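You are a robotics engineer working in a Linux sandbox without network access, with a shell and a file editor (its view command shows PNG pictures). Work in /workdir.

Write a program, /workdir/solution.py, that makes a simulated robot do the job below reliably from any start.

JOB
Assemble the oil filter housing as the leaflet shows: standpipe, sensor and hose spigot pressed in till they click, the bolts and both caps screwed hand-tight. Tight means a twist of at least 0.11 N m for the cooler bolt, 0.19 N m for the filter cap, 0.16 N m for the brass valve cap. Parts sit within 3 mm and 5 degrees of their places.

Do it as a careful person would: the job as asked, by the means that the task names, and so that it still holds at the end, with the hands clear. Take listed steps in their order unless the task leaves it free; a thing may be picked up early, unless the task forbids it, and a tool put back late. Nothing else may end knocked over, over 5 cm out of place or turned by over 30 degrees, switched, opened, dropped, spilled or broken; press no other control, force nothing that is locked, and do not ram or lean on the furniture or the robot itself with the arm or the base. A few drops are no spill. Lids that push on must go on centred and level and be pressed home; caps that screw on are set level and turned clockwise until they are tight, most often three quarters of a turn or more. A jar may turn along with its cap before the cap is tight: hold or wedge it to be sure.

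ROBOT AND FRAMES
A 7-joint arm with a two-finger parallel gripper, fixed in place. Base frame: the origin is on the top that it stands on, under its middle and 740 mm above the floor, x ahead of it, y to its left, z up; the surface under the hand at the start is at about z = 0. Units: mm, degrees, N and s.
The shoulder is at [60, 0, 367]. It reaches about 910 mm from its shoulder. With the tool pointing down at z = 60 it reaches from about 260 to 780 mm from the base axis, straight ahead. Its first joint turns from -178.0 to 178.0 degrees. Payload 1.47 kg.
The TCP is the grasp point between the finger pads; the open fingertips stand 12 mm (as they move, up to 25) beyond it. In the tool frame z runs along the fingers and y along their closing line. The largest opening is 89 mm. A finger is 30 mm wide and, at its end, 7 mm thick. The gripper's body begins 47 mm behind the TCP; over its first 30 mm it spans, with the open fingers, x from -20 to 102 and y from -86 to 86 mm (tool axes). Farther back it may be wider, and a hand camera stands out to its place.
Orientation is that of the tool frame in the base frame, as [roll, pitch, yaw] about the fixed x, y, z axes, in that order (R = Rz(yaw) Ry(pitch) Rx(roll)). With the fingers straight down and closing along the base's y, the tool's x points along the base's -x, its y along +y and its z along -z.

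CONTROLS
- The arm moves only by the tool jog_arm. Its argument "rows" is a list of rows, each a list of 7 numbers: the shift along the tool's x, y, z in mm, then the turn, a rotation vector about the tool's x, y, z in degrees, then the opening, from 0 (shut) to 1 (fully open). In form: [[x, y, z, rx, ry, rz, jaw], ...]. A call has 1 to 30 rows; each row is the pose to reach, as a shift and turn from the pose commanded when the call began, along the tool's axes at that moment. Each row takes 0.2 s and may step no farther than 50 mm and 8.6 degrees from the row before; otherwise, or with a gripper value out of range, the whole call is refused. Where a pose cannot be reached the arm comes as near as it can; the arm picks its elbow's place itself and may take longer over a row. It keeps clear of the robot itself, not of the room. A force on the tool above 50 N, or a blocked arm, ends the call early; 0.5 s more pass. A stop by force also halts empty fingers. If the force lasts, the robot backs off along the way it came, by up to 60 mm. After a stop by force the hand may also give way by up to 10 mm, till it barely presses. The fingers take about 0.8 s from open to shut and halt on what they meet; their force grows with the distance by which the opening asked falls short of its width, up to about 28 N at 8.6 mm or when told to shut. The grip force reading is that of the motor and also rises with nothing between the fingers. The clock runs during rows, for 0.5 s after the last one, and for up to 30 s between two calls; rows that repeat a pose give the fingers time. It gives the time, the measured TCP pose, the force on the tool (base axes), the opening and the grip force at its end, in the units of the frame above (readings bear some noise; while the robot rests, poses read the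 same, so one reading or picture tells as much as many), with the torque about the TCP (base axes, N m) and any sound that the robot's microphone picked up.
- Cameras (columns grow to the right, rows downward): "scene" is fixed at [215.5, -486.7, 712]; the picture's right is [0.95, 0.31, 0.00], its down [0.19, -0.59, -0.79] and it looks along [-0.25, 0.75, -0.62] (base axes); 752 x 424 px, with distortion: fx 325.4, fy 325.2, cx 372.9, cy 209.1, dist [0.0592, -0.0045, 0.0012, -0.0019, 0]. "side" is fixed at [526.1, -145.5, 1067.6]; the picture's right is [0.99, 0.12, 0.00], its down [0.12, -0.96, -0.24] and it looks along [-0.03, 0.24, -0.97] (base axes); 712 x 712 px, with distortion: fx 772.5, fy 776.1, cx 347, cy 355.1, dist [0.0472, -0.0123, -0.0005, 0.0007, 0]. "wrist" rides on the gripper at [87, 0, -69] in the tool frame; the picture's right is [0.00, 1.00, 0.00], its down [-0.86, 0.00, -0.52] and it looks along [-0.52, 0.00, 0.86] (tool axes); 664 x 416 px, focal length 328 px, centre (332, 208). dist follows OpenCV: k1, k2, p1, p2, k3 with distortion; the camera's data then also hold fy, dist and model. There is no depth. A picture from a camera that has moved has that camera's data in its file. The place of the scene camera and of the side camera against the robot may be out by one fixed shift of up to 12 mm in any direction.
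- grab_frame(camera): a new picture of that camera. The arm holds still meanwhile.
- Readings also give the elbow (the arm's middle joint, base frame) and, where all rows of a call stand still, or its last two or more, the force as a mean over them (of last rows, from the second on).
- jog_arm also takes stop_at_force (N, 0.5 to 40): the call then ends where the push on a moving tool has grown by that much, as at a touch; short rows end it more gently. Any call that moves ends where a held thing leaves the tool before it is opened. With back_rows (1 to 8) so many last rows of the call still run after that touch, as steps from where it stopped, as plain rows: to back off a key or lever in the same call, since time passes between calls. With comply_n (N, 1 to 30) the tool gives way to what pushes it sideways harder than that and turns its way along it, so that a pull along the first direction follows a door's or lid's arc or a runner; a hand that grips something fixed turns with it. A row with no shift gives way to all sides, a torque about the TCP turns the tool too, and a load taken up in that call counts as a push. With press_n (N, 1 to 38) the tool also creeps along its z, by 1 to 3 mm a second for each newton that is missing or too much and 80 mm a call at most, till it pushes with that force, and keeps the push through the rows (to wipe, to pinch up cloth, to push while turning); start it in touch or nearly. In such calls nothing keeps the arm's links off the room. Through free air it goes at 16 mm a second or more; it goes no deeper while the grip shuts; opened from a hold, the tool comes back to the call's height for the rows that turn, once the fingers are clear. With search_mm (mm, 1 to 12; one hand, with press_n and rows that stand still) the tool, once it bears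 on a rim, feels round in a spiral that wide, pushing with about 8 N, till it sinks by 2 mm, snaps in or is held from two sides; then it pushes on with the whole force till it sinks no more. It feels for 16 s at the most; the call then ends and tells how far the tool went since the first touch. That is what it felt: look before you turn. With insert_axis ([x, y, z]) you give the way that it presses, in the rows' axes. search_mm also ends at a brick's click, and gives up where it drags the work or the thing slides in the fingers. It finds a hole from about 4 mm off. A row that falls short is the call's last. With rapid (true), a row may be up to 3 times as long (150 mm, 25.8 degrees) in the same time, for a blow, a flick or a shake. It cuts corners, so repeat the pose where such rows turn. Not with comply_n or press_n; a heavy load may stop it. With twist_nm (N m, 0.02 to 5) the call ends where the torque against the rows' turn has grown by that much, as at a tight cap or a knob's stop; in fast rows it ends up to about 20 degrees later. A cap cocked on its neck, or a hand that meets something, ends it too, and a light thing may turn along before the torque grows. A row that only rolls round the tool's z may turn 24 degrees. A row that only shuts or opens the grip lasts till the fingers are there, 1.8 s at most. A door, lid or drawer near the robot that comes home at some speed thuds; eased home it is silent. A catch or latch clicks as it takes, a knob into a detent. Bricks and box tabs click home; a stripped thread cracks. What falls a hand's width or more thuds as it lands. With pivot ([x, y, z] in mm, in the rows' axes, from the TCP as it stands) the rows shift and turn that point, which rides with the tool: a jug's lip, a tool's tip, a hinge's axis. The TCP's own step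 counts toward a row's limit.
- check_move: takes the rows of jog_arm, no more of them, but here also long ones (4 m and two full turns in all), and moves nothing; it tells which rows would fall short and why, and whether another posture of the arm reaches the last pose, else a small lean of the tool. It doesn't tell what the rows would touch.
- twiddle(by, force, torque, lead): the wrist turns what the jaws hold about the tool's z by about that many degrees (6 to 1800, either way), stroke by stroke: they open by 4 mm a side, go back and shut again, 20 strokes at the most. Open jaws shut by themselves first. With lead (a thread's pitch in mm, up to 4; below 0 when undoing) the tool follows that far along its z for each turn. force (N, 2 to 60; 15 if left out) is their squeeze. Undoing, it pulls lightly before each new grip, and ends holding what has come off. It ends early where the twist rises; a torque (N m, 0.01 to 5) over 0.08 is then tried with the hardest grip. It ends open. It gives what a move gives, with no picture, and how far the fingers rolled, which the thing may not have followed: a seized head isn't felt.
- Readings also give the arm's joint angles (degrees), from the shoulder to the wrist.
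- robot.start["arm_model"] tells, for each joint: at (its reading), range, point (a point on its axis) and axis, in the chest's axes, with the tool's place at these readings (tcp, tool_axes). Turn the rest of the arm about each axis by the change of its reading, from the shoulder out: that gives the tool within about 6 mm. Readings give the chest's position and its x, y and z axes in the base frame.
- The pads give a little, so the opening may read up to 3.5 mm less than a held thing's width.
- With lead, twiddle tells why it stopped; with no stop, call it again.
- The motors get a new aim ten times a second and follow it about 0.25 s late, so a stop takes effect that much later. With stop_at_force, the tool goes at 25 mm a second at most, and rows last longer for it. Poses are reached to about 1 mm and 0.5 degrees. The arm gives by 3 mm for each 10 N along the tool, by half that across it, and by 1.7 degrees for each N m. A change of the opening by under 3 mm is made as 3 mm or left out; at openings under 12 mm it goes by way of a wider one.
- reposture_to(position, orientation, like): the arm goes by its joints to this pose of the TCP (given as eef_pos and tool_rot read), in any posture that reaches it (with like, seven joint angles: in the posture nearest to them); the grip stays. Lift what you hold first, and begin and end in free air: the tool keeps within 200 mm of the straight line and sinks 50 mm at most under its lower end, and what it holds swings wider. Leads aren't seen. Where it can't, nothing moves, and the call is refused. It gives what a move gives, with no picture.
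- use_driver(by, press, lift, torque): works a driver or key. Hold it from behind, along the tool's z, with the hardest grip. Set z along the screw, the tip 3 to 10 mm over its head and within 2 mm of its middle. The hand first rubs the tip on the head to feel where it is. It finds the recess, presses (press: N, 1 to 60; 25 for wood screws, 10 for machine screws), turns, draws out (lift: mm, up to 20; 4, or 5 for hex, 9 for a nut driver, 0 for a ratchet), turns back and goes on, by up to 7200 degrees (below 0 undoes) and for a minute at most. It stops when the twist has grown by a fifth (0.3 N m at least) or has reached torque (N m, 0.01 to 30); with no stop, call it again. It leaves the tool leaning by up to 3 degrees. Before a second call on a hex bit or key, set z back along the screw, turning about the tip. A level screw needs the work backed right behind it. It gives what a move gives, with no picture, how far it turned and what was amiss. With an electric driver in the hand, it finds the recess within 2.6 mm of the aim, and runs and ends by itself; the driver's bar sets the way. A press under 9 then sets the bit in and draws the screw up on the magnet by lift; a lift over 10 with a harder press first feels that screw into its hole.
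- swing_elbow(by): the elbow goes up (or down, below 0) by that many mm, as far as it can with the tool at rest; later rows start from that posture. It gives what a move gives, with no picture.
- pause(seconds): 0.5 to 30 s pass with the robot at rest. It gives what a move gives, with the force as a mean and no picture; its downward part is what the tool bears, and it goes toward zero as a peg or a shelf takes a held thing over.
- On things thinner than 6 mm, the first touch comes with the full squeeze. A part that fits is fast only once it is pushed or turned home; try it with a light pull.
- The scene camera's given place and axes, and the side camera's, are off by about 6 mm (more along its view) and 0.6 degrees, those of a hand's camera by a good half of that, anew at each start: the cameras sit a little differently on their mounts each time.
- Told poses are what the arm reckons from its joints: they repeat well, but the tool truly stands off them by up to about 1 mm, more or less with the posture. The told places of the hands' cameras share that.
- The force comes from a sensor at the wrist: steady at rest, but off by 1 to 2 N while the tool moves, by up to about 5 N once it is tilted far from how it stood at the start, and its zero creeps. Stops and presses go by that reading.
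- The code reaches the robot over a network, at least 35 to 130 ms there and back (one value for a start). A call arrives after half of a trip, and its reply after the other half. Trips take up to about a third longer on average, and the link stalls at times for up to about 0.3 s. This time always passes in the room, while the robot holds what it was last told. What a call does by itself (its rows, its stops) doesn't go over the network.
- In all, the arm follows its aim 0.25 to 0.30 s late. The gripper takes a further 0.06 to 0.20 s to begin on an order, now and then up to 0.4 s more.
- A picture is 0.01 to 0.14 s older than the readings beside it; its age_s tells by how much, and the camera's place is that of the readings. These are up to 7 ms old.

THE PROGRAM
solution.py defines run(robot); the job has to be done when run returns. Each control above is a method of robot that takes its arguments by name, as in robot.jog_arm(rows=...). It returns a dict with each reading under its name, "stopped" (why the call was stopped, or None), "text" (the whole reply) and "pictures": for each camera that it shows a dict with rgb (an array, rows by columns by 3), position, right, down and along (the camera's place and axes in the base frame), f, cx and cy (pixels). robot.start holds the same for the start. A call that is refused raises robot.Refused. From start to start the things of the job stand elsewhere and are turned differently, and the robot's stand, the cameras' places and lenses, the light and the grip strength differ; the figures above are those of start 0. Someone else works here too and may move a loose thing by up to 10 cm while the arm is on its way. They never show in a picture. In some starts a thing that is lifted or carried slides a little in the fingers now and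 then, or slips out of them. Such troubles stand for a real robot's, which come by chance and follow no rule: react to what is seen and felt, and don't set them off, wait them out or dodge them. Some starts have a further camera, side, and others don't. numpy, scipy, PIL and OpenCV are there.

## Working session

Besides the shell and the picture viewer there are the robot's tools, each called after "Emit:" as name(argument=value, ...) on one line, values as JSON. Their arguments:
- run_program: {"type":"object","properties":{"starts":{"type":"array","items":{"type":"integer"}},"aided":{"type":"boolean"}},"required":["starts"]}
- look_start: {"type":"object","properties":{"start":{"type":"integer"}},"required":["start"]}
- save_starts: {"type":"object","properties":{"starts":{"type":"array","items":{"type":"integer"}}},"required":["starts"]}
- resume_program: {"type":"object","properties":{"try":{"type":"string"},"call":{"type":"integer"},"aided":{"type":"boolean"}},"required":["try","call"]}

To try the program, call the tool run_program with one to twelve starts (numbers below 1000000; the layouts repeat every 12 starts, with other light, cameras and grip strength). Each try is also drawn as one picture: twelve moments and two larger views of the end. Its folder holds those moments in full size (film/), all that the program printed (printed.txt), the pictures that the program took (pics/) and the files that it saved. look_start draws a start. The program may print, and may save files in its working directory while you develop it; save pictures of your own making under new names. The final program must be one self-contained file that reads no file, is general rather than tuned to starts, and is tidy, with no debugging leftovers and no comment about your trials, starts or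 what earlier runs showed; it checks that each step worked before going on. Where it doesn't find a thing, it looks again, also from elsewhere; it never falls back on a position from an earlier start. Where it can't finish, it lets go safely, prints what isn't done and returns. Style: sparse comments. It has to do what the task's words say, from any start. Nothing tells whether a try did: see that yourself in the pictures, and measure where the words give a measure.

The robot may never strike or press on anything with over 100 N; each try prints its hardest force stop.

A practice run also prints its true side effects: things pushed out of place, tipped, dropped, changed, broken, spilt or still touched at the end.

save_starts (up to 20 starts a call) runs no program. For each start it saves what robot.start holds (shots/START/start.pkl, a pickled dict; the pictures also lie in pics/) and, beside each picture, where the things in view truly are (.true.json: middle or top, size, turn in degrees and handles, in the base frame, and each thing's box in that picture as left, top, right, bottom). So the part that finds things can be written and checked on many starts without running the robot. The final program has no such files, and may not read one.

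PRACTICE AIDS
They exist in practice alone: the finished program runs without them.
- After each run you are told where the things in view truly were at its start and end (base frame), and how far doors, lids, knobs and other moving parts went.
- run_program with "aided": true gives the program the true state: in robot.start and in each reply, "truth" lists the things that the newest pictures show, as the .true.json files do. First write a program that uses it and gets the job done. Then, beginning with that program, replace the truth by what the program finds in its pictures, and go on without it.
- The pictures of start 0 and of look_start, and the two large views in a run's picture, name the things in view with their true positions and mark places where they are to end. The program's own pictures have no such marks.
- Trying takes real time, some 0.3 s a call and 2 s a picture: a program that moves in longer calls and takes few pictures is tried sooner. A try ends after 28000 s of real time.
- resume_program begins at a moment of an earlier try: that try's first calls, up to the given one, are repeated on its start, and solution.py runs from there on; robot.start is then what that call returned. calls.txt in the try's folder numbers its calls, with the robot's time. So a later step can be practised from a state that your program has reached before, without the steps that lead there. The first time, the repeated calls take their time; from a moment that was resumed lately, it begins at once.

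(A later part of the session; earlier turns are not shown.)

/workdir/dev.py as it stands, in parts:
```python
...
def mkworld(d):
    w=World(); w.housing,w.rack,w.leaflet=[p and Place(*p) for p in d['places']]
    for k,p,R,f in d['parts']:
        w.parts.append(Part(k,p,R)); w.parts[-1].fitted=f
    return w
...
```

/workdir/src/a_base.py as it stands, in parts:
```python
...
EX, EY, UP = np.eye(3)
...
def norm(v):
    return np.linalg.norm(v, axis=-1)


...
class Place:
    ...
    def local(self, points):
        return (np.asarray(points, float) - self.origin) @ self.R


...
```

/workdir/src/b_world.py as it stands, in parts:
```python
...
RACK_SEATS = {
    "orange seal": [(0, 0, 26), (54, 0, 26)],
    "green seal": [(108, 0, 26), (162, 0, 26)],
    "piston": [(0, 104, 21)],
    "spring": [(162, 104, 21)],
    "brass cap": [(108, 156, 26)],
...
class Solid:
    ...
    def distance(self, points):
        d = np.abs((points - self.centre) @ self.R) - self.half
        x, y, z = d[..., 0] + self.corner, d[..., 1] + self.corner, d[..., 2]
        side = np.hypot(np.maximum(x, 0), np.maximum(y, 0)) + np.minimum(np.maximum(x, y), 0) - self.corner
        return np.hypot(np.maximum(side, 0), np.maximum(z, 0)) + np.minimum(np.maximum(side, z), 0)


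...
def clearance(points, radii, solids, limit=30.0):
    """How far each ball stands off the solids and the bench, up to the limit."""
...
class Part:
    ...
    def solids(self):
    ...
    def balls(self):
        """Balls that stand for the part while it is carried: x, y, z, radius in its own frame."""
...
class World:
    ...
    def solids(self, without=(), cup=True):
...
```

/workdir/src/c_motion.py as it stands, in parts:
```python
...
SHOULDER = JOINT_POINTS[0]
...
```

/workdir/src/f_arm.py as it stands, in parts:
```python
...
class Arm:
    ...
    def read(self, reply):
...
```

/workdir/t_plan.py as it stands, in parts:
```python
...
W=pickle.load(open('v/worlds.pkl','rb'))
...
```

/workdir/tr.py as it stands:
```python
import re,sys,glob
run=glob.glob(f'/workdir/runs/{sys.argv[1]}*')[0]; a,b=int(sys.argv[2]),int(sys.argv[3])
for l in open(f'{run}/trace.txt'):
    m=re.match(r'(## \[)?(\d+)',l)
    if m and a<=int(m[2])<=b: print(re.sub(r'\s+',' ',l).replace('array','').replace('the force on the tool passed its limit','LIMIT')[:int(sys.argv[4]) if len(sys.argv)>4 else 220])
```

View /workdir/v/leaf0.png

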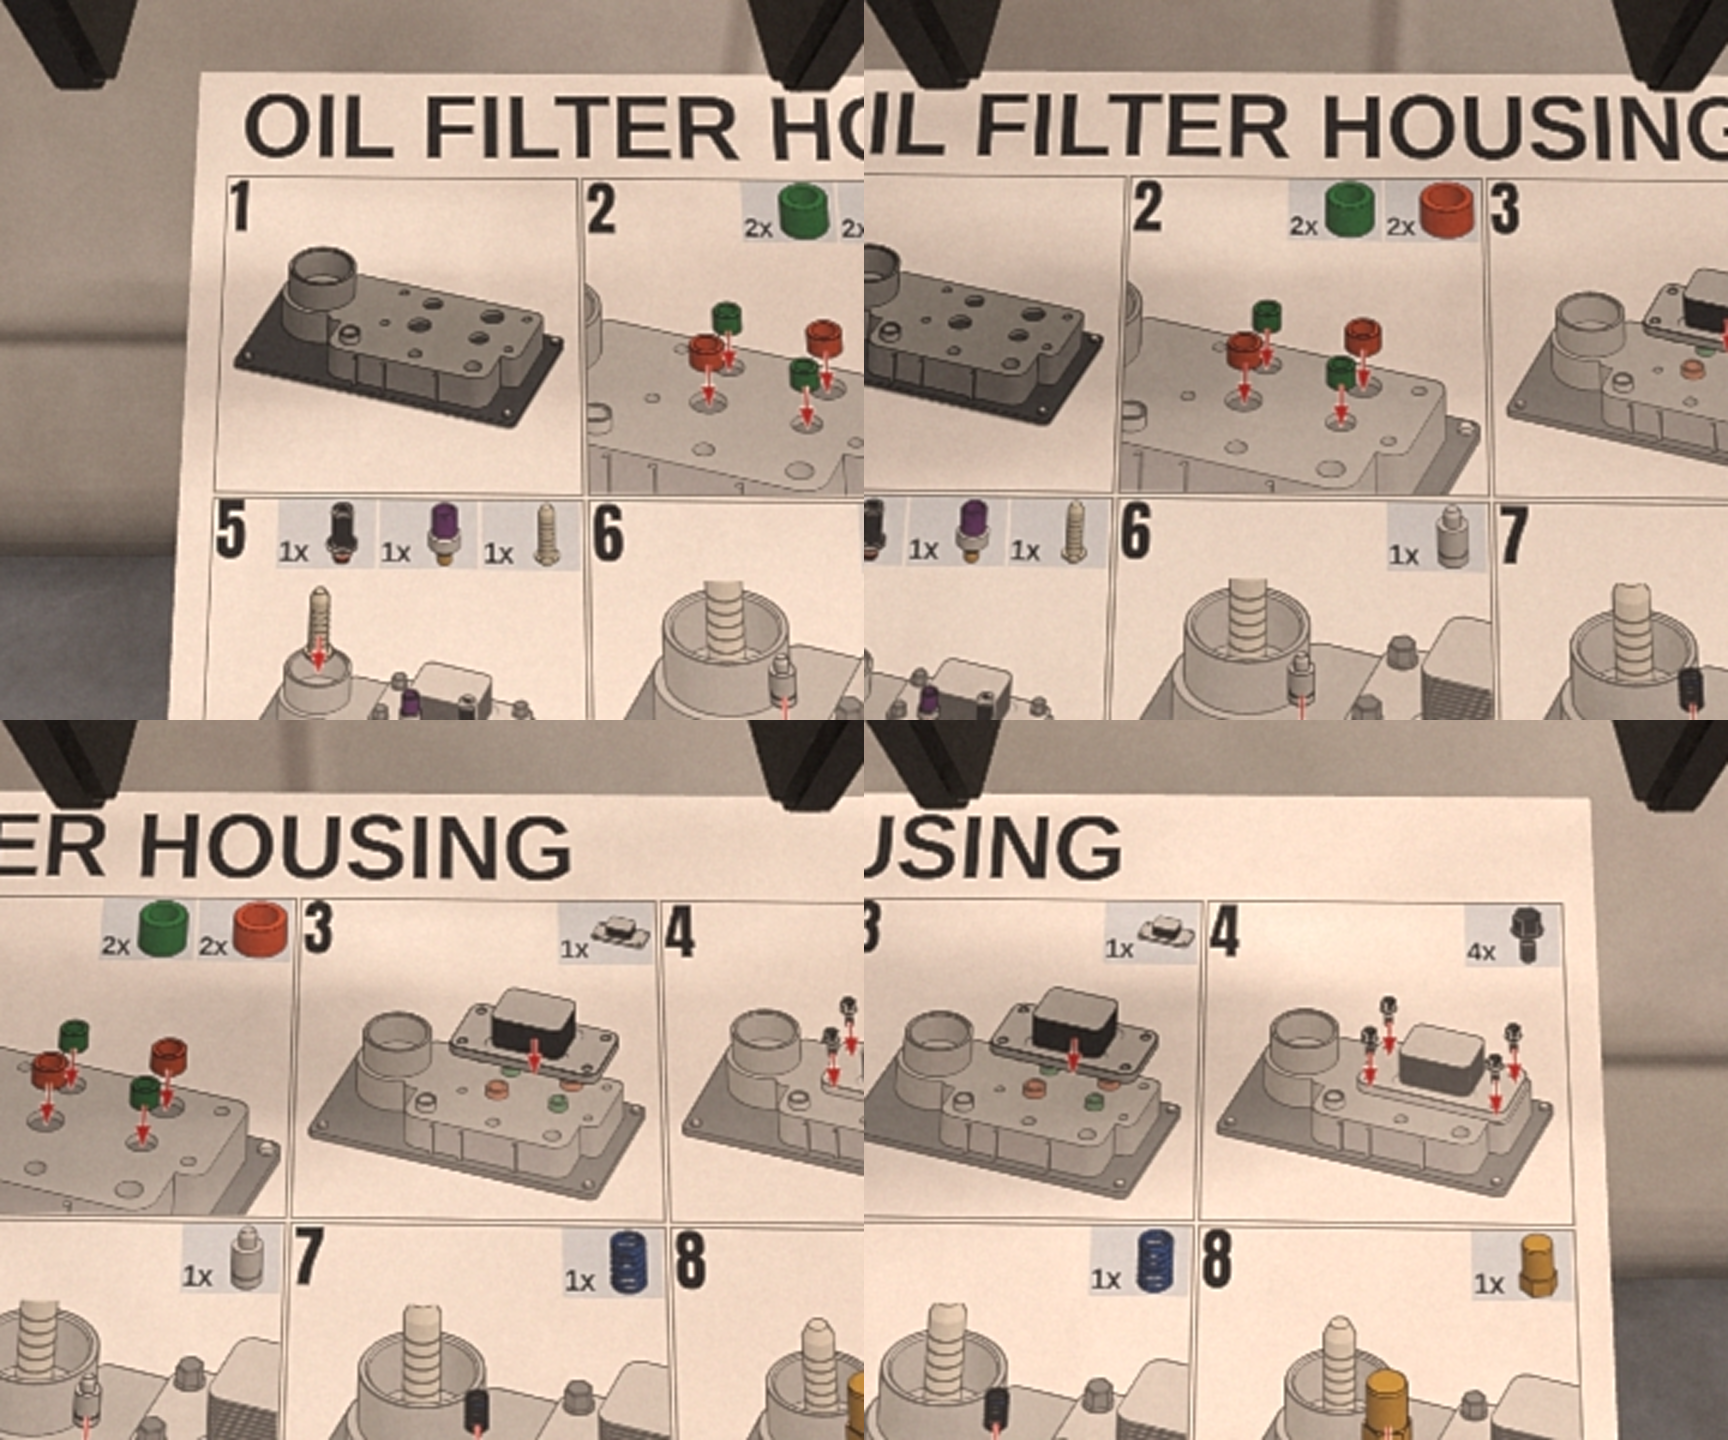

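```bash
cd /workdir && grep "^##" runs/030_start76/trace.txt | awk -F'[][]' '$2>590 && $2<1130' | grep -v "twiddle\|in hand" | cut -c1-170
```

```text
## [598] screw grip 14.4 [-1.4  1.5 -0.9] arc 360 [ 31.   15.4   1.1 145.7  -0.6  18.8  -7.4]
## [613] top 0.1
## [616] FITTED bolt <truth [-1.0, 0.3, 0.0] tilt 0> t 1438.5
## [616] DRAG bolt [-13.91  73.7    0.  ] 0.7
## [621] confirm bolt 0.63 [-0.28  0.16 -0.  ] 0.5
## [625] pressing 5.8 [ 0.4 -0.6  3.1]
## [626] dragged None [-0.1 -0.8 -0.6]
## [633] seat bolt 0.46 [-0.66  2.24 -0.  ]
## [639] tumbled 0.71 0.72 16 tilt 73 <truth [-0.0, -1.9, 4.1] tilt 75>
## [639] examined bolt 0.7 0.71 [479.   307.02   8.11]
## [639] seat bolt 0.46 [-0.66  2.24 -0.  ]
## [639] seat bolt 0.46 [-0.66  2.24 -0.  ]
## [643] tumbled 0.55 0.83 165 tilt 165 <truth [-1.8, 0.7, -9.8] tilt 0>
## [643] examined bolt 0.68 0.83 [390.83 262.32  60.76]
## [643] seat bolt 0.51 [ 1.42 -1.21 -0.  ]
## [643] seat bolt 0.51 [ 1.42 -1.21 -0.  ]
## [647] tumbled 0.62 0.77 17 tilt 163 <truth [-93.8, -49.7, 22.8] tilt 0>
## [647] examined bolt 0.65 0.77 [614.79 312.67  28.16]
## [647] seat bolt 0.42 [ 1.27 -0.97  0.  ]
## [647] seat bolt 0.42 [ 1.27 -0.97  0.  ]
## [647] found bolt 0.71 2 [479.   307.02   8.11] <truth [-0.0, -1.0, -1.1] tilt 75>
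## [654] tumbled 0.75 0.72 20 tilt 96 <truth [0.2, 1.5, -5.5] tilt 75>
## [654] inspected bolt 0.75 [-0.09 -0.98 -1.07] rise 14 <truth [0.1, -0.0, -0.0] tilt 75>
## [654] DRAG bolt [48.42 12.47  0.  ] 0.2
## [659] confirm bolt 0.77 [-0.11  3.95 -0.  ] 1.0
## [659] TROUBLE bolt the part is not seen where it was
## [666] tumbled 0.74 0.76 2 tilt 79 <truth [0.7, -0.9, 2.0] tilt 75>
## [668] tumbled 0.71 0.71 11 tilt 66 <truth [0.5, -0.9, 2.9] tilt 75>
## [668] inspected bolt 0.71 [-0.23  0.01  0.03] rise 14 <truth [0.3, -0.1, -0.1] tilt 75>
## [668] DRAG bolt [48.29 12.95  0.  ] 0.2
## [672] confirm bolt 0.72 [ 0.09  3.34 -0.  ] 5.9
## [676] pressing 3.7 [ 0.2 -1.1  2.7]
## [677] dragged None [-0.3 -0.7 -0.9]
## [682] seat bolt 0.33 [ 1.38 -2.57  0.  ]
## [684] seat bolt 0.4 [ 0.48 -3.43 -0.  ]
## [686] seat bolt 0.4 [ 0.48 -3.43 -0.  ]
## [688] seat bolt 0.42 [-3.07 -1.38 -0.  ]
## [692] tumbled 0.62 0.85 21 tilt 159 <truth [21.6, 96.0, 7.0] tilt 0>
## [692] examined bolt 0.68 0.85 [499.38 167.05  44.  ]
## [692] seat bolt 0.41 [-2.1  -2.68 -0.  ]
## [692] seat bolt 0.41 [-2.1  -2.68 -0.  ]
## [696] tumbled 0.62 0.68 156 tilt 24 <truth [9.4, -3.5, -2.9] tilt 100>
## [696] examined bolt 0.67 0.68 [471.61 308.47  11.9 ]
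## [696] seat bolt 0.41 [-2.1  -2.68 -0.  ]
## [696] seat bolt 0.41 [-2.1  -2.68 -0.  ]
## [702] tumbled 0.73 0.7 10 tilt 103 <truth [-0.1, -0.2, 0.5] tilt 100>
## [702] examined bolt 0.63 0.73 [481.55 304.1    8.42]
## [702] found bolt 0.73 2 [481.55 304.1    8.42] <truth [-0.6, 0.9, 0.6] tilt 100>
## [709] tumbled 0.7 0.72 3 tilt 102 <truth [0.7, -2.7, 5.3] tilt 100>
## [711] tumbled 0.7 0.7 1 tilt 101 <truth [-0.1, -0.2, 0.6] tilt 100>
## [711] inspected bolt 0.7 [-0.4   0.98  1.29] rise -10 <truth [-0.1, -0.1, -0.7] tilt 100>
## [711] DRAG bolt [48.68 11.42  0.  ] 0.2
## [716] confirm bolt 0.65 [ 0.15 -1.89  0.  ] 1.3
## [720] pressing 5.6 [-1.2 -1.2  3.1]
## [721] dragged None [-0.4 -0.5 -0.7]
## [726] seat bolt 0.36 [ 0.74 -2.8   0.  ]
## [730] tumbled 0.64 0.82 20 tilt 160 <truth [-90.7, -52.6, 24.4] tilt 0>
## [730] examined bolt 0.72 0.82 [611.66 315.62  26.58]
## [730] seat bolt 0.4 [ 0.97 -1.87  0.  ]
## [730] seat bolt 0.4 [ 0.97 -1.87  0.  ]
## [732] seat bolt 0.41 [ 1.35 -1.75  0.  ]
## [736] tumbled 0.62 0.82 161 tilt 19 <truth [23.8, 97.8, 16.4] tilt 0>
## [736] examined bolt 0.7 0.82 [497.21 165.23  34.61]
## [736] seat bolt 0.44 [ 1.12 -2.1   0.  ]
## [736] seat bolt 0.44 [ 1.12 -2.1   0.  ]
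## [742] tumbled 0.71 0.69 3 tilt 99 <truth [-0.2, 0.1, -0.0] tilt 100>
## [742] examined bolt 0.68 0.71 [482.05 305.96   9.97]
## [742] seat bolt 0.44 [ 1.12 -2.1   0.  ]
## [742] seat bolt 0.44 [ 1.12 -2.1   0.  ]
## [742] found bolt 0.71 2 [482.05 305.96   9.97] <truth [-0.0, 0.0, -1.0] tilt 100>
## [749] tumbled 0.72 0.72 2 tilt 100 <truth [-0.2, 0.2, 0.7] tilt 100>
## [751] tumbled 0.72 0.73 2 tilt 101 <truth [-0.1, 0.3, 0.9] tilt 100>
## [751] inspected bolt 0.72 [ 0.24 -0.55  0.29] rise -13 <truth [-0.3, 0.6, -1.3] tilt 100>
## [751] DRAG bolt [48.92 10.32  0.  ] 0.2
## [756] confirm bolt 0.69 [-0.34  1.06 -0.  ] 2.3
## [760] pressing 4.9 [-0.7 -0.4  2.4]
## [761] dragged None [-0.5 -0.5 -1. ]
## [766] seat bolt 0.46 [ 2.   -1.95  0.  ]
## [770] tumbled 0.63 0.76 22 tilt 158 <truth [-90.3, -53.1, 23.2] tilt 0>
## [770] examined bolt 0.71 0.76 [611.31 316.11  27.8 ]
## [770] seat bolt 0.39 [ 1.13 -2.1  -0.  ]
## [770] seat bolt 0.39 [ 1.13 -2.1  -0.  ]
## [772] seat bolt 0.39 [ 1.47 -1.88  0.  ]
## [776] tumbled 0.64 0.85 21 tilt 159 <truth [21.3, 95.4, 6.9] tilt 0>
## [776] examined bolt 0.69 0.85 [499.73 167.64  44.12]
## [776] seat bolt 0.43 [ 1.35 -2.26  0.  ]
## [776] seat bolt 0.43 [ 1.35 -2.26  0.  ]
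## [782] tumbled 0.7 0.7 0 tilt 97 <truth [-0.2, -0.8, -0.0] tilt 100>
## [782] examined bolt 0.65 0.7 [483.11 306.84   8.89]
## [782] seat bolt 0.43 [ 1.35 -2.26  0.  ]
## [782] seat bolt 0.43 [ 1.35 -2.26  0.  ]
## [782] found bolt 0.7 2 [483.11 306.84   8.89] <truth [-0.1, -0.8, 0.1] tilt 100>
## [789] tumbled 0.73 0.7 0 tilt 101 <truth [0.2, -0.6, 0.6] tilt 100>
## [791] tumbled 0.73 0.72 2 tilt 102 <truth [0.2, -0.5, 0.7] tilt 100>
## [791] inspected bolt 0.73 [-0.19 -0.37  1.22] rise -12 <truth [0.1, -0.5, -1.1] tilt 100>
## [791] DRAG bolt [49.11  9.4   0.  ] 0.2
## [796] confirm bolt 0.74 [-0.05  0.99 -0.  ] 3.6
## [800] pressing 5.6 [-1.7 -0.8  2.8]
## [801] dragged None [-0.4 -0.6 -0.9]
## [806] seat bolt 0.34 [ 0.88 -2.75  0.  ]
## [810] tumbled 0.63 0.76 163 tilt 17 <truth [-92.6, -49.3, 33.3] tilt 0>
## [810] examined bolt 0.72 0.76 [613.64 312.27  17.74]
## [810] seat bolt 0.38 [ 0.98 -2.06 -0.  ]
## [810] seat bolt 0.38 [ 0.98 -2.06 -0.  ]
## [812] seat bolt 0.39 [ 1.54 -1.38  0.  ]
## [816] tumbled 0.64 0.79 22 tilt 158 <truth [21.3, 94.8, 5.8] tilt 0>
## [816] examined bolt 0.66 0.79 [499.68 168.21  45.15]
## [816] seat bolt 0.42 [ 0.93 -2.18 -0.  ]
## [816] seat bolt 0.42 [ 0.93 -2.18 -0.  ]
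## [820] tumbled 0.57 0.82 163 tilt 163 <truth [-1.5, -1.2, -9.2] tilt 0>
## [820] examined bolt 0.66 0.82 [390.53 264.16  60.2 ]
## [820] seat bolt 0.42 [ 0.98 -2.15 -0.  ]
## [820] seat bolt 0.42 [ 0.98 -2.15 -0.  ]
## [822] seat bolt 0.5 [ 2.57  2.66 -0.  ]
## [826] tumbled 0.62 0.78 13 tilt 167 <truth [-195.1, 12.9, 21.1] tilt 0>
## [826] examined bolt 0.85 0.78 [716.08 250.1   29.91]
## [826] seat bolt 0.5 [ 2.57  2.66 -0.  ]
## [826] seat bolt 0.5 [ 2.57  2.66 -0.  ]
## [830] tumbled 0.63 0.86 21 tilt 159 <truth [21.4, 96.1, 6.9] tilt 0>
## [830] examined bolt 0.76 0.86 [499.64 166.85  44.08]
## [830] seat bolt 0.35 [-2.47 -0.67 -0.  ]
## [830] seat bolt 0.35 [-2.47 -0.67 -0.  ]
## [833] seat bolt 0.35 [-2.47 -0.67 -0.  ]
## [835] seat bolt 0.4 [-1.01 -0.41 -0.  ]
## [838] seat bolt 0.4 [-1.01 -0.41 -0.  ]
## [840] seat bolt 0.4 [-1.01 -0.41 -0.  ]
## [843] seat bolt 0.41 [-0.83 -0.43 -0.  ]
## [846] seat bolt 0.41 [-0.83 -0.43 -0.  ]
## [849] seat bolt 0.42 [-1.06 -0.31  0.  ]
## [852] seat bolt 0.42 [-1.06 -0.31  0.  ]
## [856] seat bolt 0.42 [-1.06 -0.31  0.  ]
## [860] seat bolt 0.42 [-1.06 -0.31  0.  ]
## [862] seat bolt 0.42 [-1.06 -0.31  0.  ]
## [867] tumbled 0.62 0.69 27 tilt 153 <truth [-88.2, -51.5, 21.4] tilt 0>
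## [867] examined bolt 0.67 0.69 [609.22 314.45  29.62]
## [867] seat bolt 0.45 [ 0.63 -0.97  0.  ]
## [867] seat bolt 0.45 [ 0.63 -0.97  0.  ]
## [872] tumbled 0.69 0.7 5 tilt 97 <truth [0.2, -0.8, -0.5] tilt 100>
## [872] examined bolt 0.64 0.69 [482.51 306.8   10.17]
## [872] seat bolt 0.45 [ 0.63 -0.97  0.  ]
## [872] seat bolt 0.45 [ 0.63 -0.97  0.  ]
## [876] tumbled 0.59 0.63 27 tilt 153 <truth [-139.9, 10.8, 20.4] tilt 0>
## [876] examined bolt 0.61 0.59 [661.53 254.15  41.  ]
## [876] seat bolt 0.4 [-0.15 -1.51  0.  ]
## [876] seat bolt 0.4 [-0.15 -1.51  0.  ]
## [883] tumbled 0.55 0.68 74 tilt 36 <truth [127.7, -15.7, 51.7] tilt 0>
## [883] examined bolt 0.61 0.68 [261.3  278.71  -0.68]
## [883] seat bolt 0.4 [-0.15 -1.51  0.  ]
## [883] seat bolt 0.4 [-0.15 -1.51  0.  ]
## [888] tumbled 0.62 0.66 34 tilt 62 <truth [-85.0, -86.7, 26.7] tilt 0>
## [888] examined bolt 0.6 0.62 [606.98 347.26  31.87]
## [888] seat bolt 0.4 [-0.15 -1.51  0.  ]
## [888] seat bolt 0.4 [-0.15 -1.51  0.  ]
## [893] tumbled 0.55 0.58 30 tilt 150 <truth [255.0, 225.9, 43.4] tilt 0>
## [893] examined bolt 0.59 0.55 [136.22 -23.44  15.  ]
## [893] seat bolt 0.4 [-0.15 -1.51  0.  ]
## [893] seat bolt 0.4 [-0.15 -1.51  0.  ]
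## [899] tumbled 0.42 0.55 127 tilt 133 <truth [-100.2, -83.8, 15.7] tilt 0>
## [899] examined bolt 0.57 0.55 [621.2  346.78  35.32]
## [899] seat bolt 0.4 [-0.15 -1.51  0.  ]
## [899] seat bolt 0.4 [-0.15 -1.51  0.  ]
## [904] tumbled 0.57 0.62 127 tilt 157 <truth [106.5, 85.5, 36.8] tilt 0>
## [904] examined bolt 0.56 0.62 [282.51 121.46  14.25]
## [904] seat bolt 0.4 [-0.15 -1.51  0.  ]
## [904] seat bolt 0.4 [-0.15 -1.51  0.  ]
## [908] seat bolt 0.4 [-0.15 -1.51  0.  ]
## [911] seat bolt 0.4 [-0.15 -1.51  0.  ]
## [915] seat bolt 0.4 [-0.15 -1.51  0.  ]
## [918] seat bolt 0.4 [-0.15 -1.51  0.  ]
## [918] found bolt 0.69 2 [482.51 306.8   10.17] <truth [0.5, -0.8, -1.2] tilt 100>
## [926] tumbled 0.73 0.73 1 tilt 102 <truth [0.2, -0.6, 0.4] tilt 100>
## [928] tumbled 0.7 0.7 1 tilt 100 <truth [0.0, -0.5, 0.3] tilt 100>
## [928] inspected bolt 0.7 [ 0.69 -0.4  -0.28] rise -11 <truth [-0.2, -0.4, -0.9] tilt 100>
## [928] SNATCH bolt 5.8 width 16.0 24.0 [-4.53  0.42 21.58]
## [932] confirm bolt 0.76 [ 2.07  4.79 -0.  ] 7.3
## [932] TROUBLE bolt the part is not seen where it was
## [940] tumbled 0.71 0.65 11 tilt 91 <truth [-0.5, -3.1, 4.4] tilt 100>
## [943] tumbled 0.69 0.67 11 tilt 114 <truth [0.6, -1.2, 2.0] tilt 100>
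## [943] inspected bolt 0.69 [-0.34  0.7   0.62] rise -14 <truth [0.1, -1.1, -1.5] tilt 100>
## [943] SNATCH bolt 5.3 width 8.0 24.0 [-19.76   0.55  17.58]
## [949] confirm bolt 0.65 [-0.09  0.44  0.  ] 1.1
## [953] shut 7.5 of 8.0 27.6 [-0.7 -0.7 -1.6] at [-0.46  0.35  0.4 ]
## [956] lifted 7.5 [-0.6 -0.7 -1.9]
## [965] put down 0.2 [439.92   0.56  10.95] 4.573894868465345
## [969] inspected bolt 0.84 [ 0.27 -0.33  1.63] rise -11 <truth [-1.2, -0.2, -0.8] tilt 102>
## [969] PLAN bolt 7.9 lean 94 to [ 66. -28.  44.] 
## [975] confirm bolt 0.92 [-0.66 -0.03 -0.  ] 0.1
## [979] shut 13.7 of 14 28.0 [-1.6 -0.8  4.1] at [-0.48  0.33  0.41]
## [982] lifted 13.7 [-0.2 -0.7 -1.8]
## [991] inserted bolt short 10.6 foot [ 66.33 -28.17  54.66] [-0.2 -0.6 -1.5]
## [1015] searched 0.2 [ 65.38 -31.6   44.18] [ 0.  -0.6 -2.1] None
## [1026] screw grip 14.8 [-1.2  0.  -1.3] arc 360 [ 31.4  30.2  -7.  119.9   7.   30.3  -0.8]
## [1043] top 0.1
## [1046] FITTED bolt <truth [-1.0, -1.0, 0.0] tilt 0> t 2367.2
## [1051] inspected sensor 0.85 [ 0.37 -0.4   0.  ] rise -7 <truth [0.3, -0.2, -0.2] tilt 96>
## [1051] SNATCH sensor 2.9 width 22.0 38.0 [-9.93  1.48 21.04]
## [1057] confirm sensor 0.86 [ 0.62 -0.17  0.  ] 1.8
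## [1061] shut 22.8 of 22.0 27.8 [-0.7 -0.6 -1.4] at [-0.44 -0.34  0.35]
## [1064] lifted 22.8 [-0.6 -0.7 -2.3]
## [1074] put down -0.3 [439.61  -2.45  11.66] 5.204574371764979
## [1079] inspected sensor 0.84 [ 0.01 -0.4  -0.01] rise -7 <truth [-0.6, -0.2, -0.2] tilt 96>
## [1079] PLAN sensor 5.2 lean 90 to [-19. -68.  31.] 
## [1083] confirm sensor 0.76 [ 0.18 -0.25 -0.  ] 0.5
## [1087] shut 17.9 of 17.6 27.5 [-0.2 -0.7 -1.5] at [-0.24 -0.08  0.03]
## [1090] lifted 17.9 [-0.6 -0.7 -2.1]
## [1097] inserted sensor short 10.0 foot [-19.74 -68.04  40.98] [-0.1 -0.8 -2.2]
## [1098] searched -0.3 [-20.68 -68.    31.08] [-0.3 -0.8  5.5] None
## [1109] top 1.7
## [1117] bear 73.2:3/2 73.1:7/2 73.1:12/4 73.1:14/4 73.1:16/4 72.9:20/4 72.9:22/4 71.9:23/5 heard
## [1121] FITTED sensor <truth [-1.4, -0.1, 0.5] tilt 0> t 2500.9
## [1126] inspected spigot 0.85 [ 0.74 -0.83 -0.01] rise -7 
## [1126] SNATCH spigot 2.2 width 49.0 65.0 [ 3.01  0.13 17.5 ]
```

```bash
cd /workdir && grep "^##" runs/030_start77/trace.txt | awk -F'[][]' '$2>250 && $2<330' | cut -c1-190; python3 tr.py 030_start81 448 458 230
```

```text
## [252] inspected cooler 0.95 [-3.47  2.44  0.  ] rise 90 <truth [1.4, -0.0, 0.5] tilt 0>
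## [252] PLAN cooler -4.5 lean 0 to [ 0.   0.  43.7] 
## [257] confirm cooler 0.85 [ 1.63 -0.52  0.  ] 0.0
## [261] shut 56.7 of 57 27.9 [-0.4  0.3  0. ] at [ 0.45 -0.12  0.41]
## [264] lifted 56.7 [-0.5  0.5 -4.7]
## [269] in hand [-0.9 -0.1  0.2 -2.8] [0.16 0.68] [0.26 0.7 ] <truth [-0.0, 0.3, -6.9] tilt 10>
## [270] inserted cooler short 23.2 foot [-0.34 -0.7  66.91] [-0.8  0.3 -4.6]
## [272] TROUBLE cooler the part did not go into its seat
## [282] put down 8.8 [ 25.25 384.81  33.41] 0.4254956960301882
## [284] inspected cooler 0.95 [ 1.18 -0.03  0.  ] rise 90 <truth [-0.4, 0.2, 0.5] tilt 0>
## [284] PLAN cooler -4.6 lean 0 to [ 0.   0.  43.7] 
## [288] confirm cooler 0.85 [ 0.   -0.14  0.  ] 0.0
## [292] shut 56.7 of 57 27.6 [-0.3 -0.2  0.6] at [-0.27 -0.6  -0.69]
## [295] lifted 56.7 [-0.4  0.2 -4.8]
## [302] in hand [ 0.4  0.1 -0.9 -1. ] [0.62 0.68] [0.73 0.68] <truth [0.9, 0.4, -0.4] tilt 0>
## [304] inserted cooler short 0.8 foot [ 0.36  0.24 44.51] [-0.1 -0.2 -2.3]
## [314] top 0.6
## [317] bear 91.3:5/3 91.3:10/5 91.2:14/5 
## [323] inspected cooler 0.95 [0.54 0.02 0.  ] rise 90 <truth [0.4, 0.3, 0.8] tilt 0>
## [323] seated cooler [0.56 0.01 0.  ] 0.05
## [323] FITTED cooler <truth [0.4, 0.3, 0.8] tilt 0> t 466.6
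## [328] inspected bolt 0.85 [ 0.32 -0.87 -0.15] rise -1 <truth [-0.3, 0.5, 0.7] tilt 90>
448 993.9 w795 repostu dev 1 {} p [502.7 182.7 140.4] F [-0.4 0. -0.3] M [-0.02, -0.04, 0.03] gap 32.0 0.1 
449 picture 46 wrist 
## [449] inspected spigot 0.88 [-0.31 0. -0.02] rise -7 
450 996.4 w797 repostu dev 3 {} p [345.9 197.1 129.9] F [-0.3 0. -0.1] M [0.0, 0.0, 0.04] gap 32.0 0.1 
451 picture 47 wrist 
452 1000.0 w799 repostu dev 5 {} p [344.6 186.3 130.3] F [-0.3 -0.6 -0.2] M [0.08, -0.03, 0.03] gap 32.0 0.0 
453 1002.3 w800 repostu dev 12 {} p [343.9 173.5 132.6] F [-0.6 0. -0.3] M [-0.01, -0.08, 0.03] gap 32.0 0.1 
454 picture 48 wrist 
## [454] inspected bolt 0.88 [-0.11 0.15 0.32] rise 22 <truth [0.1, -1.0, 0.3] tilt 67> 
## [454] TROUBLE bolt the fingers met something on the way down 
455 1003.9 w802 repostu dev 11 {} p [344. 173.6 132.6] F [-0.5 0.1 -0.4] M [-0.02, -0.07, 0.02] gap 32.0 0.1 
456 picture 49 wrist 
457 1006.6 w803 repostu dev 2 {} p [343.4 187.1 130.2] F [-0.5 0.1 -0.1] M [-0.03, -0.06, 0.04] gap 31.7 0.0 
458 1009.0 w804 repostu dev 6 {} p [344.7 197.7 129.9] F [-0.8 -0.5 -0.3] M [0.06, -0.08, 0.05] gap 32.0 0.1 
```

```bash
cd /workdir && for f in runs/02[89]_*/trace.txt runs/030_*/trace.txt; do grep -q DRAG $f && { echo $f; grep -E "^##.*(DRAG|pressing|dragged|found)" $f | grep -A3 DRAG | cut -c1-110 | grep -v "^--" | tr '\n' ' ' | sed 's/## \[[0-9]*\] DRAG/\n   DRAG/g; s/## //g; s/<truth[^>]*>//g' | cut -c1-210; echo; }; done
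```

```text
runs/028_start48/trace.txt

   DRAG spigot [-20.7   45.51   0.  ] 2.1 [548] pressing 3.5 [ 0.1 -0.8  2.1] [549] dragged None [ 0.4 -1.4 -0.7] [554] found spigot 0.89 1 [812.53 340.78  11.86]  
   DRAG spigot [-12.89  27.09   0.  ] 2.0 [568] pressing 3.7 [-0.2 -1.2  2.1] [569] dragged None [ 0.4 -0.8 -0.2] [574] found spigot 0.91 1 [810.34 349.99  11.86]  
   DRAG spigot [-14.61  26.2    0.  ] 2.1 [588] pressing 3.9 [ 0.  -1.3  2.3] [589] dragged None [ 0.5 -1.  -0.7] [594] found spigot 0.93 1 [806.79 357.63  11.86]  
   DRAG spigot [-14.5   26.26   0.  ] 2.1 [607] pressing 3.4 [-0.2 -0.9  1.9] [608] dragged None [ 0.2 -1.  -0.7] [613] found spigot 0.92 1 [803.06 364.47  11.86]  

runs/028_start51/trace.txt

   DRAG bolt [-58.16 -47.35   0.  ] 2.5 
   DRAG bolt [-22.7  -19.61   0.  ] 1.2 [981] pressing 0.8 [-1.5  1.2  5.6] [982] dragged None [ 1.6 -0.2  3.6] [1093] found bolt 0.71 2 [ 516.77 -193.73    8.25]  
   DRAG bolt [-34.04 -36.63   0.  ] 1.6 
   DRAG bolt [-19.13 -23.11   0.  ] 1.8 [1115] pressing 7.9 [-0.2 -0.5  3.1] [1116] dragged None [-0.3 -0.4  0.1] [1134] found bolt 0.7 2 [ 515.8  -198.     17.46]  
   DRAG bolt [-36.7  -33.96   0.  ] 1.4 
   DRAG bolt [-36.81 -33.84   0.  ] 2.9 [1153] pressing 0.2 [-2.   0.3  2.8] [1154] dragged None [-0.6 -0.9 -0.1] [1169] found bolt 0.74 2 [ 513.21 -198.33    9.43]  
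   DRAG bolt [-20.69 -21.73   0.  ] 1.5 [1178] pressing 7.7 [-0.6 -0.3  3.7] [1179] dragged None [-0.3 -0.2  0.1] [1199] found bolt 0.67 2 [ 509.56 -204.85    8.79]  
   DRAG bolt [ 10.62 -28.06   0.  ] 0.1 [1424] pressing 0.3 [-0.6 -0.7  0. ] [1425] dragged None [-0.7 -0.6  0.1] [1533] found bolt 0.66 2 [487.4  -77.01  16.25]  
   DRAG bolt [18.4  23.69  0.  ] 0.1 [1645] pressing -0.1 [-0.9 -0.2  0.3] [1646] dragged None [-1.  -0.4  0.1] [1663] found bolt 0.68 2 [ 656.87 -267.28   41.  ]  
   DRAG bolt [-16.39  25.12   0.  ] 0.1 [1671] pressing 0.1 [-1.1  0.   0.2] [1672] dragged None [-1.1 -0.2  0.3] [1784] found bolt 0.67 2 [ 436.42 -201.82   58.7 ]  
   DRAG bolt [-26.35  14.34   0.  ] 0.1 [1793] pressing 0.2 [-1.7 -0.3  0.3] [1794] dragged None [-1.7 -0.2  0.4] [1813] found bolt 0.69 2 [ 436.02 -198.59   58.7 ]  
   DRAG bolt [-28.93   7.92   0.  ] 0.1 [1822] pressing -0.3 [-1.6 -0.1  0.3] [1823] dragged None [-1.3  0.1  0.6] [1930] found bolt 0.63 2 [ 653.68 -267.04   41.  ]  
   DRAG bolt [-15.38  25.76   0.  ] 0.1 [1938] pressing 0.3 [-1.3  0.1  0.5] [1939] dragged None [-1.3  0.1  0.4] [2048] found bolt 0.68 2 [ 610.13 -155.46   41.  ]  
   DRAG bolt [-17.32  24.5    0.  ] 0.1 [2056] pressing 0.1 [-1.6  0.5  0. ] [2057] dragged None [-1.5  0.7  0.1] [2158] found bolt 0.64 2 [ 653.11 -262.98   41.  ]  
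   DRAG bolt [-14.69  26.16   0.  ] 0.1 [2170] pressing -0.3 [-1.7  0.6  0.6] [2171] dragged None [-1.8  0.8  0.9] [2298] found bolt 0.64 2 [ 437.6  -197.54   58.7 ]  
   DRAG bolt [-28.39   9.7    0.  ] 0.1 [2306] pressing -0.3 [-1.2  1.4  1.1] [2307] dragged None [-1.5  1.3  0.8] [2412] found bolt 0.64 2 [ 435.17 -200.34   58.7 ]  
   DRAG bolt [-15.57 -25.64   0.  ] 0.1 [2421] pressing 0.2 [-1.4  1.   0.5] [2422] dragged None [-1.5  1.1  0.5] [2533] found bolt 0.59 2 [ 617.78 -229.19   41.  ]  
   DRAG bolt [-28.56  -9.17   0.  ] 0.1 [2646] found bolt 0.64 2 [ 518.76 -202.82   15.  ]  
   DRAG bolt [-19.36 -22.92   0.  ] 0.3 [2655] pressing -0.2 [-1.9  0.9  0.7] [2656] dragged None [-1.6  1.2  0.7] [2761] found bolt 0.62 2 [ 439.57 -197.3    58.7 ]  
   DRAG bolt [  4.12 -29.72   0.  ] 0.1 [2770] pressing -0.1 [-2.   1.1  0.5] [2771] dragged None [-1.9  1.2  0.8] [2790] found bolt 0.67 2 [ 435.75 -200.37   58.7 ]  
   DRAG bolt [-27.12  12.82   0.  ] 0.1 [2799] pressing -0.1 [-1.2  1.1  0.9] [2800] dragged None [-1.7  1.   0.4] [2906] found bolt 0.64 2 [ 436.9  -201.41   58.7 ]  
   DRAG bolt [-28.06  10.6    0.  ] 0.1 [2914] pressing -0.6 [-1.7  0.6  1.1] [2915] dragged None [-1.3  0.6  0.7] [3018] found bolt 0.67 1 [441.11 -25.82  23.  ]  
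   DRAG bolt [70.81 24.7   0.  ] 1.0 [3028] pressing 2.6 [-2.9  0.1  6. ] [3029] dragged None [-1.4  0.   0.4] [3141] found bolt 0.62 2 [ 653.94 -267.35   41.  ]  
   DRAG bolt [-15.38  25.76   0.  ] 0.1 [3151] pressing -0.3 [-1.4  0.1  1. ] [3152] dragged None [-1.7  0.   0.8] [3250] found bolt 0.67 2 [ 436.41 -201.6    58.7 ]  
   DRAG bolt [-28.69   8.77   0.  ] 0.1 [3260] pressing 0.7 [-2.  0.  1.] [3261] dragged None [-1.8  0.2  1. ] [3389] found bolt 0.62 2 [ 617.16 -231.25   41.  ]  
   DRAG bolt [-29.34  -6.28   0.  ] 0.1 [3397] pressing -0.4 [-1.2  0.3  1. ] [3398] dragged None [-1.5  0.4  0.7] [3506] found bolt 0.64 2 [ 610.23 -156.07   41.  ]  
   DRAG bolt [ 27.11 -12.84   0.  ] 0.1 [3515] pressing -0.1 [-1.5 -0.2  0.9] [3516] dragged None [-1.5  0.   1. ] [3533] found bolt 0.67 2 [ 610.18 -155.49   41.  ]  
   DRAG bolt [28.59 -9.1   0.  ] 0.1 [3542] pressing -0.5 [-2.  -0.3  0.9] [3543] dragged None [-1.9 -0.1  1.1] [3645] found bolt 0.63 2 [ 610.3  -155.65   41.  ]  
   DRAG bolt [-28.05  10.65   0.  ] 0.1 [3657] pressing -0.5 [-1.6  0.   0.8] [3658] dragged None [-1.5 -0.3  0.9] [3767] found bolt 0.64 2 [ 435.74 -200.78   58.7 ]  
   DRAG bolt [-27.2   12.67   0.  ] 0.1 [3777] pressing 0.0 [-1.6 -0.1  0.9] [3778] dragged None [-1.5  0.1  1.2] [3887] found bolt 0.6 2 [ 654.03 -267.16   41.  ]  
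   DRAG bolt [-18.69  23.47   0.  ] 0.1 [3896] pressing -0.4 [-1.8 -0.6  1.3] [3897] dragged None [-1.4 -0.9  1.3] [4005] found bolt 0.63 2 [ 610.22 -155.9    41.  ]  
   DRAG bolt [23.58 18.54  0.  ] 0.1 [4016] pressing 0.0 [-1.7  0.   1.2] [4017] dragged None [-1.8 -0.1  1.1] [4034] found bolt 0.66 2 [ 610.21 -155.74   41.  ]  
   DRAG bolt [ 12.7  -27.18   0.  ] 0.1 [4042] pressing 0.2 [-1.9  0.2  1. ] [4043] dragged None [-1.8  0.   0.9] 

runs/028_start52/trace.txt

   DRAG bolt [67.5  32.69  0.  ] 1.0 [809] pressing 8.8 [ 0.1 -0.4  3.6] [810] dragged None [ 0.7 -0.3  0.2] [826] found bolt 0.8 2 [502.41 397.87   7.28]  
   DRAG bolt [  0.72 -29.99   0.  ] 0.1 [898] pressing 5.7 [0.6 0.5 3.1] [899] dragged None [0.4 1.4 4.3] [909] found bolt 0.81 2 [500.43 369.25   7.28]  

runs/029_start60/trace.txt

   DRAG spigot [-21.04  45.36   0.  ] 2.1 [621] pressing 4.7 [-0.3 -0.4  3.3] [622] dragged None [-0.2  0.   0.6] [627] found spigot 0.89 1 [817.41 339.15  11.86]  
   DRAG spigot [-13.2   26.94   0.  ] 2.1 [641] pressing 5.0 [-0.2 -0.6  3.8] [642] dragged None [-0.3  0.1  0.5] [647] found spigot 0.91 1 [815.94 339.14  11.86]  
   DRAG spigot [-12.9   27.09   0.  ] 2.1 [661] pressing 4.5 [-0.1 -0.7  3.8] [662] dragged None [-0.3 -0.1  0.8] [667] found spigot 0.89 1 [811.46 345.9   11.86]  
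   DRAG spigot [-12.34  27.34   0.  ] 2.1 [680] pressing 4.6 [0.3 0.1 3.4] [681] dragged None [0.2 0.3 0.9] [686] found spigot 0.93 1 [677.43 366.54  11.86]  

runs/029_start64/trace.txt

   DRAG bolt [-12.43  73.96   0.  ] 0.7 [630] found bolt 0.85 2 [433.91 332.9    8.2 ]  
   DRAG bolt [44.64 22.51  0.  ] 0.5 [643] pressing 4.5 [-1.6 -0.9  5. ] [644] dragged None [-2.7 -1.7  6.3] [654] found bolt 0.89 2 [472.13 351.36   7.45]  

runs/029_start71/trace.txt

   DRAG bolt [-14.88 -26.05   0.  ] 1.8 [555] pressing 4.4 [-0.6 -1.3  4.6] [556] dragged None [-0.1 -1.   1.5] [561] found bolt 0.88 1 [866.56 130.34   8.2 ]  
   DRAG bolt [-73.85  13.08   0.  ] 0.7 [659] pressing 6.3 [ 0.1 -0.4  4.1] [660] dragged None [-0.4 -0.4  1.6] [757] found bolt 0.66 2 [299.85 199.75  13.67]  

runs/030_start72/trace.txt

   DRAG spigot [-21.05  45.35   0.  ] 2.1 [645] pressing 4.7 [-1.   1.2  3.5] [646] dragged None [-0.6  0.9  0.9] [651] found spigot 0.91 1 [814.87 342.3   11.86]  
   DRAG spigot [-13.21  26.94   0.  ] 2.1 [668] pressing 4.9 [-0.7  0.2  3.5] [669] dragged None [-0.7  0.8  2.5] [676] found spigot 0.83 2 [771.85 337.34  11.92]  
   DRAG spigot [-0.61 29.99  0.  ] 1.7 [692] pressing 4.5 [-1.   0.1  3.2] [693] dragged None [-0.3  0.4  0.4] [704] found spigot 0.88 2 [665.89 400.15  11.85]  
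   DRAG spigot [-67.01 -33.68   0.  ] 2.0 [721] pressing 5.1 [-1.3  0.2  3.3] [722] dragged None [2.6 2.  6.2] [732] found spigot 0.9 2 [637.44 360.42  11.84]  

runs/030_start76/trace.txt

   DRAG bolt [-13.91  73.7    0.  ] 0.7 [625] pressing 5.8 [ 0.4 -0.6  3.1] [626] dragged None [-0.1 -0.8 -0.6] [647] found bolt 0.71 2 [479.   307.02   8.11]  
   DRAG bolt [48.42 12.47  0.  ] 0.2 
   DRAG bolt [48.29 12.95  0.  ] 0.2 [676] pressing 3.7 [ 0.2 -1.1  2.7] [677] dragged None [-0.3 -0.7 -0.9] [702] found bolt 0.73 2 [481.55 304.1    8.42]  
   DRAG bolt [48.68 11.42  0.  ] 0.2 [720] pressing 5.6 [-1.2 -1.2  3.1] [721] dragged None [-0.4 -0.5 -0.7] [742] found bolt 0.71 2 [482.05 305.96   9.97]  
   DRAG bolt [48.92 10.32  0.  ] 0.2 [760] pressing 4.9 [-0.7 -0.4  2.4] [761] dragged None [-0.5 -0.5 -1. ] [782] found bolt 0.7 2 [483.11 306.84   8.89]  
   DRAG bolt [49.11  9.4   0.  ] 0.2 [800] pressing 5.6 [-1.7 -0.8  2.8] [801] dragged None [-0.4 -0.6 -0.9] [918] found bolt 0.69 2 [482.51 306.8   10.17]  

runs/030_start83/trace.txt

   DRAG bolt [-15.25 -25.83   0.  ] 1.7 [487] pressing 4.0 [ 0.3 -0.3  2.9] [488] dragged None [ 0.4 -1.   0.5] [497] found bolt 0.9 3 [863.92 126.43   9.87]  
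   DRAG bolt [-73.87  12.97   0.  ] 0.7 [589] pressing 6.1 [ 0.4 -1.1  4.6] [590] dragged None [ 0.4 -1.2  0.2] [601] found bolt 0.74 2 [348.59 189.22  16.2 ]  
```

```bash
cd /workdir && export OMP_NUM_THREADS=1; sed -n 1,25p t_plan.py; python3 - <<'E'
exec(open('/workdir/t_plan.py').read().split("if __name__")[0])
rows=[]
for L in range(12):
    w=mkworld(W[L]); h=w.housing
    print(L,h.origin[:2].round(),round(h.yaw),'robot in housing frame',h.local([60,0,0])[:2].round(),'rack',h.local(w.rack.origin)[:2].round(),round(w.rack.yaw-h.yaw),'leaf',w.leaflet and h.local(w.leaflet.origin)[:2].round())
    for p in w.parts:
        if p.kind not in RACK_SEATS: rows.append((p.kind,*h.local(p.middle)[:2],norm((p.middle-SHOULDER)[:2]),clearance(p.balls()[:,:3]@p.R.T+p.pos+UP*30*0,p.balls()[:,3],[]).min(),min((s.distance(p.balls()[:,:3]@p.R.T+p.pos)-p.balls()[:,3]).min() for s in w.solids([p]))))
for k in sorted({r[0] for r in rows}):
    a=np.array([r[1:] for r in rows if r[0]==k]); print(k,'x',a[:,0].min().round(),a[:,0].max().round(),'y',a[:,1].min().round(),a[:,1].max().round(),'reach',a[:,2].min().round(),a[:,2].max().round(),'room',np.sort(a[:,4]).round()[:14])
E
```

```text
exec(open('/workdir/dev.py').read())
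W=pickle.load(open('v/worlds.pkl','rb'))
class FakeArm: q=np.array([20,0,0,110,0,70,0.]); rng=np.random.default_rng(0)
def lean(m): return round(angle(m.grip.held.axis,-UP))
def one(L):
    w=mkworld(W[L]); pl=Planner(FakeArm,w); out=[]; T=time.process_time()
    for kind in ('orange seal','green seal','cooler','bolt','sensor','spigot','standpipe','piston','spring','brass cap','filter','filter cap'):
        seats=seats_of(w,kind); parts=w.loose(kind); row=[]
        for part in parts:
            ms=[pl.pick(part,s) for s in (seats if kind=='bolt' else seats[:1])]
            row.append('/'.join(f'{m.cost:.0f}@{lean(m)}' if m else '--' for m in ms))
        out.append(f'{kind[:3]+kind[-2:]} '+' '.join(row))
        for part,seat in zip(parts,seats):
            w.parts.remove(part); seat.part.fitted=True; seat.part.pos[2]=HEIGHTS[kind][1]; w.parts.append(seat.part)
    return f'{L} ({time.process_time()-T:.0f}s) '+' | '.join(out)
if __name__=='__main__':
    from multiprocessing import Pool
    for l in Pool(2).imap(one,[int(a) for a in sys.argv[1:]] or range(12)): print(l,flush=True)
0 [455. 185.] 0 robot in housing frame [-396. -184.] rack [194. -75.] 8 leaf [-11. 225.]
1 [ 285. -355.] -90 robot in housing frame [-356. -225.] rack [150. -23.] 0 leaf [ 41. 184.]
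2 [544. 116.] 180 robot in housing frame [485. 113.] rack [162. -88.] -360 leaf [ -3. 215.]
3 [ 452. -120.] -45 robot in housing frame [-363. -192.] rack [143. -69.] 3 leaf [-143.  199.]
4 [455. 235.] 0 robot in housing frame [-396. -235.] rack [141. -76.] -6 leaf [-149.  221.]
5 [355. 285.] 0 robot in housing frame [-296. -284.] rack [161. -88.] 0 leaf [-146.  225.]
6 [417. -85.] -45 robot in housing frame [-313. -192.] rack [162. -88.] 0 leaf [-119.  214.]
7 [405. 185.] 0 robot in housing frame [-345. -186.] rack [171. -85.] 0 leaf [-16. 182.]
8 [ 49. 382.] 45 robot in housing frame [-263. -277.] rack [162. -88.] 0 leaf [-76. 219.]
9 [405. 284.] 0 robot in housing frame [-345. -284.] rack [162. -88.] 0 leaf [-157.  195.]
10 [256. 285.] 0 robot in housing frame [-195. -285.] rack [162. -88.] 0 leaf [-50. 198.]
11 [504. 235.] 0 robot in housing frame [-445. -235.] rack [ 123. -156.] 0 leaf [  9. 176.]
bolt x -136.0 431.0 y -254.0 262.0 reach 265.0 815.0 room [-1. -1. -1.  0.  2.  7. 10. 10. 13. 14. 15. 21. 23. 25.]
cooler x -410.0 -18.0 y -235.0 141.0 reach 119.0 836.0 room [10. 13. 19. 19. 20. 31. 36. 47. 54. 63. 66. 88.]
filter x -308.0 5.0 y -184.0 170.0 reach 217.0 779.0 room [ 1. 16. 30. 31. 35. 37. 43. 47. 56. 57. 66. 92.]
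filter cap x -453.0 -132.0 y -143.0 273.0 reach 231.0 682.0 room [ 1.  3. 14. 16. 25. 48. 56. 58. 58. 66. 84. 87.]
sensor x -81.0 411.0 y -209.0 150.0 reach 358.0 794.0 room [-2.  0.  2.  4.  6.  7. 17. 35. 36. 39. 46. 54.]
spigot x -38.0 363.0 y -199.0 146.0 reach 195.0 828.0 room [-1.  1.  1.  2.  3. 19. 22. 30. 32. 40. 43. 66.]
standpipe x -102.0 418.0 y -252.0 161.0 reach 352.0 787.0 room [-1.  3.  3.  4.  4. 10. 12. 13. 16. 19. 25. 32.]
```

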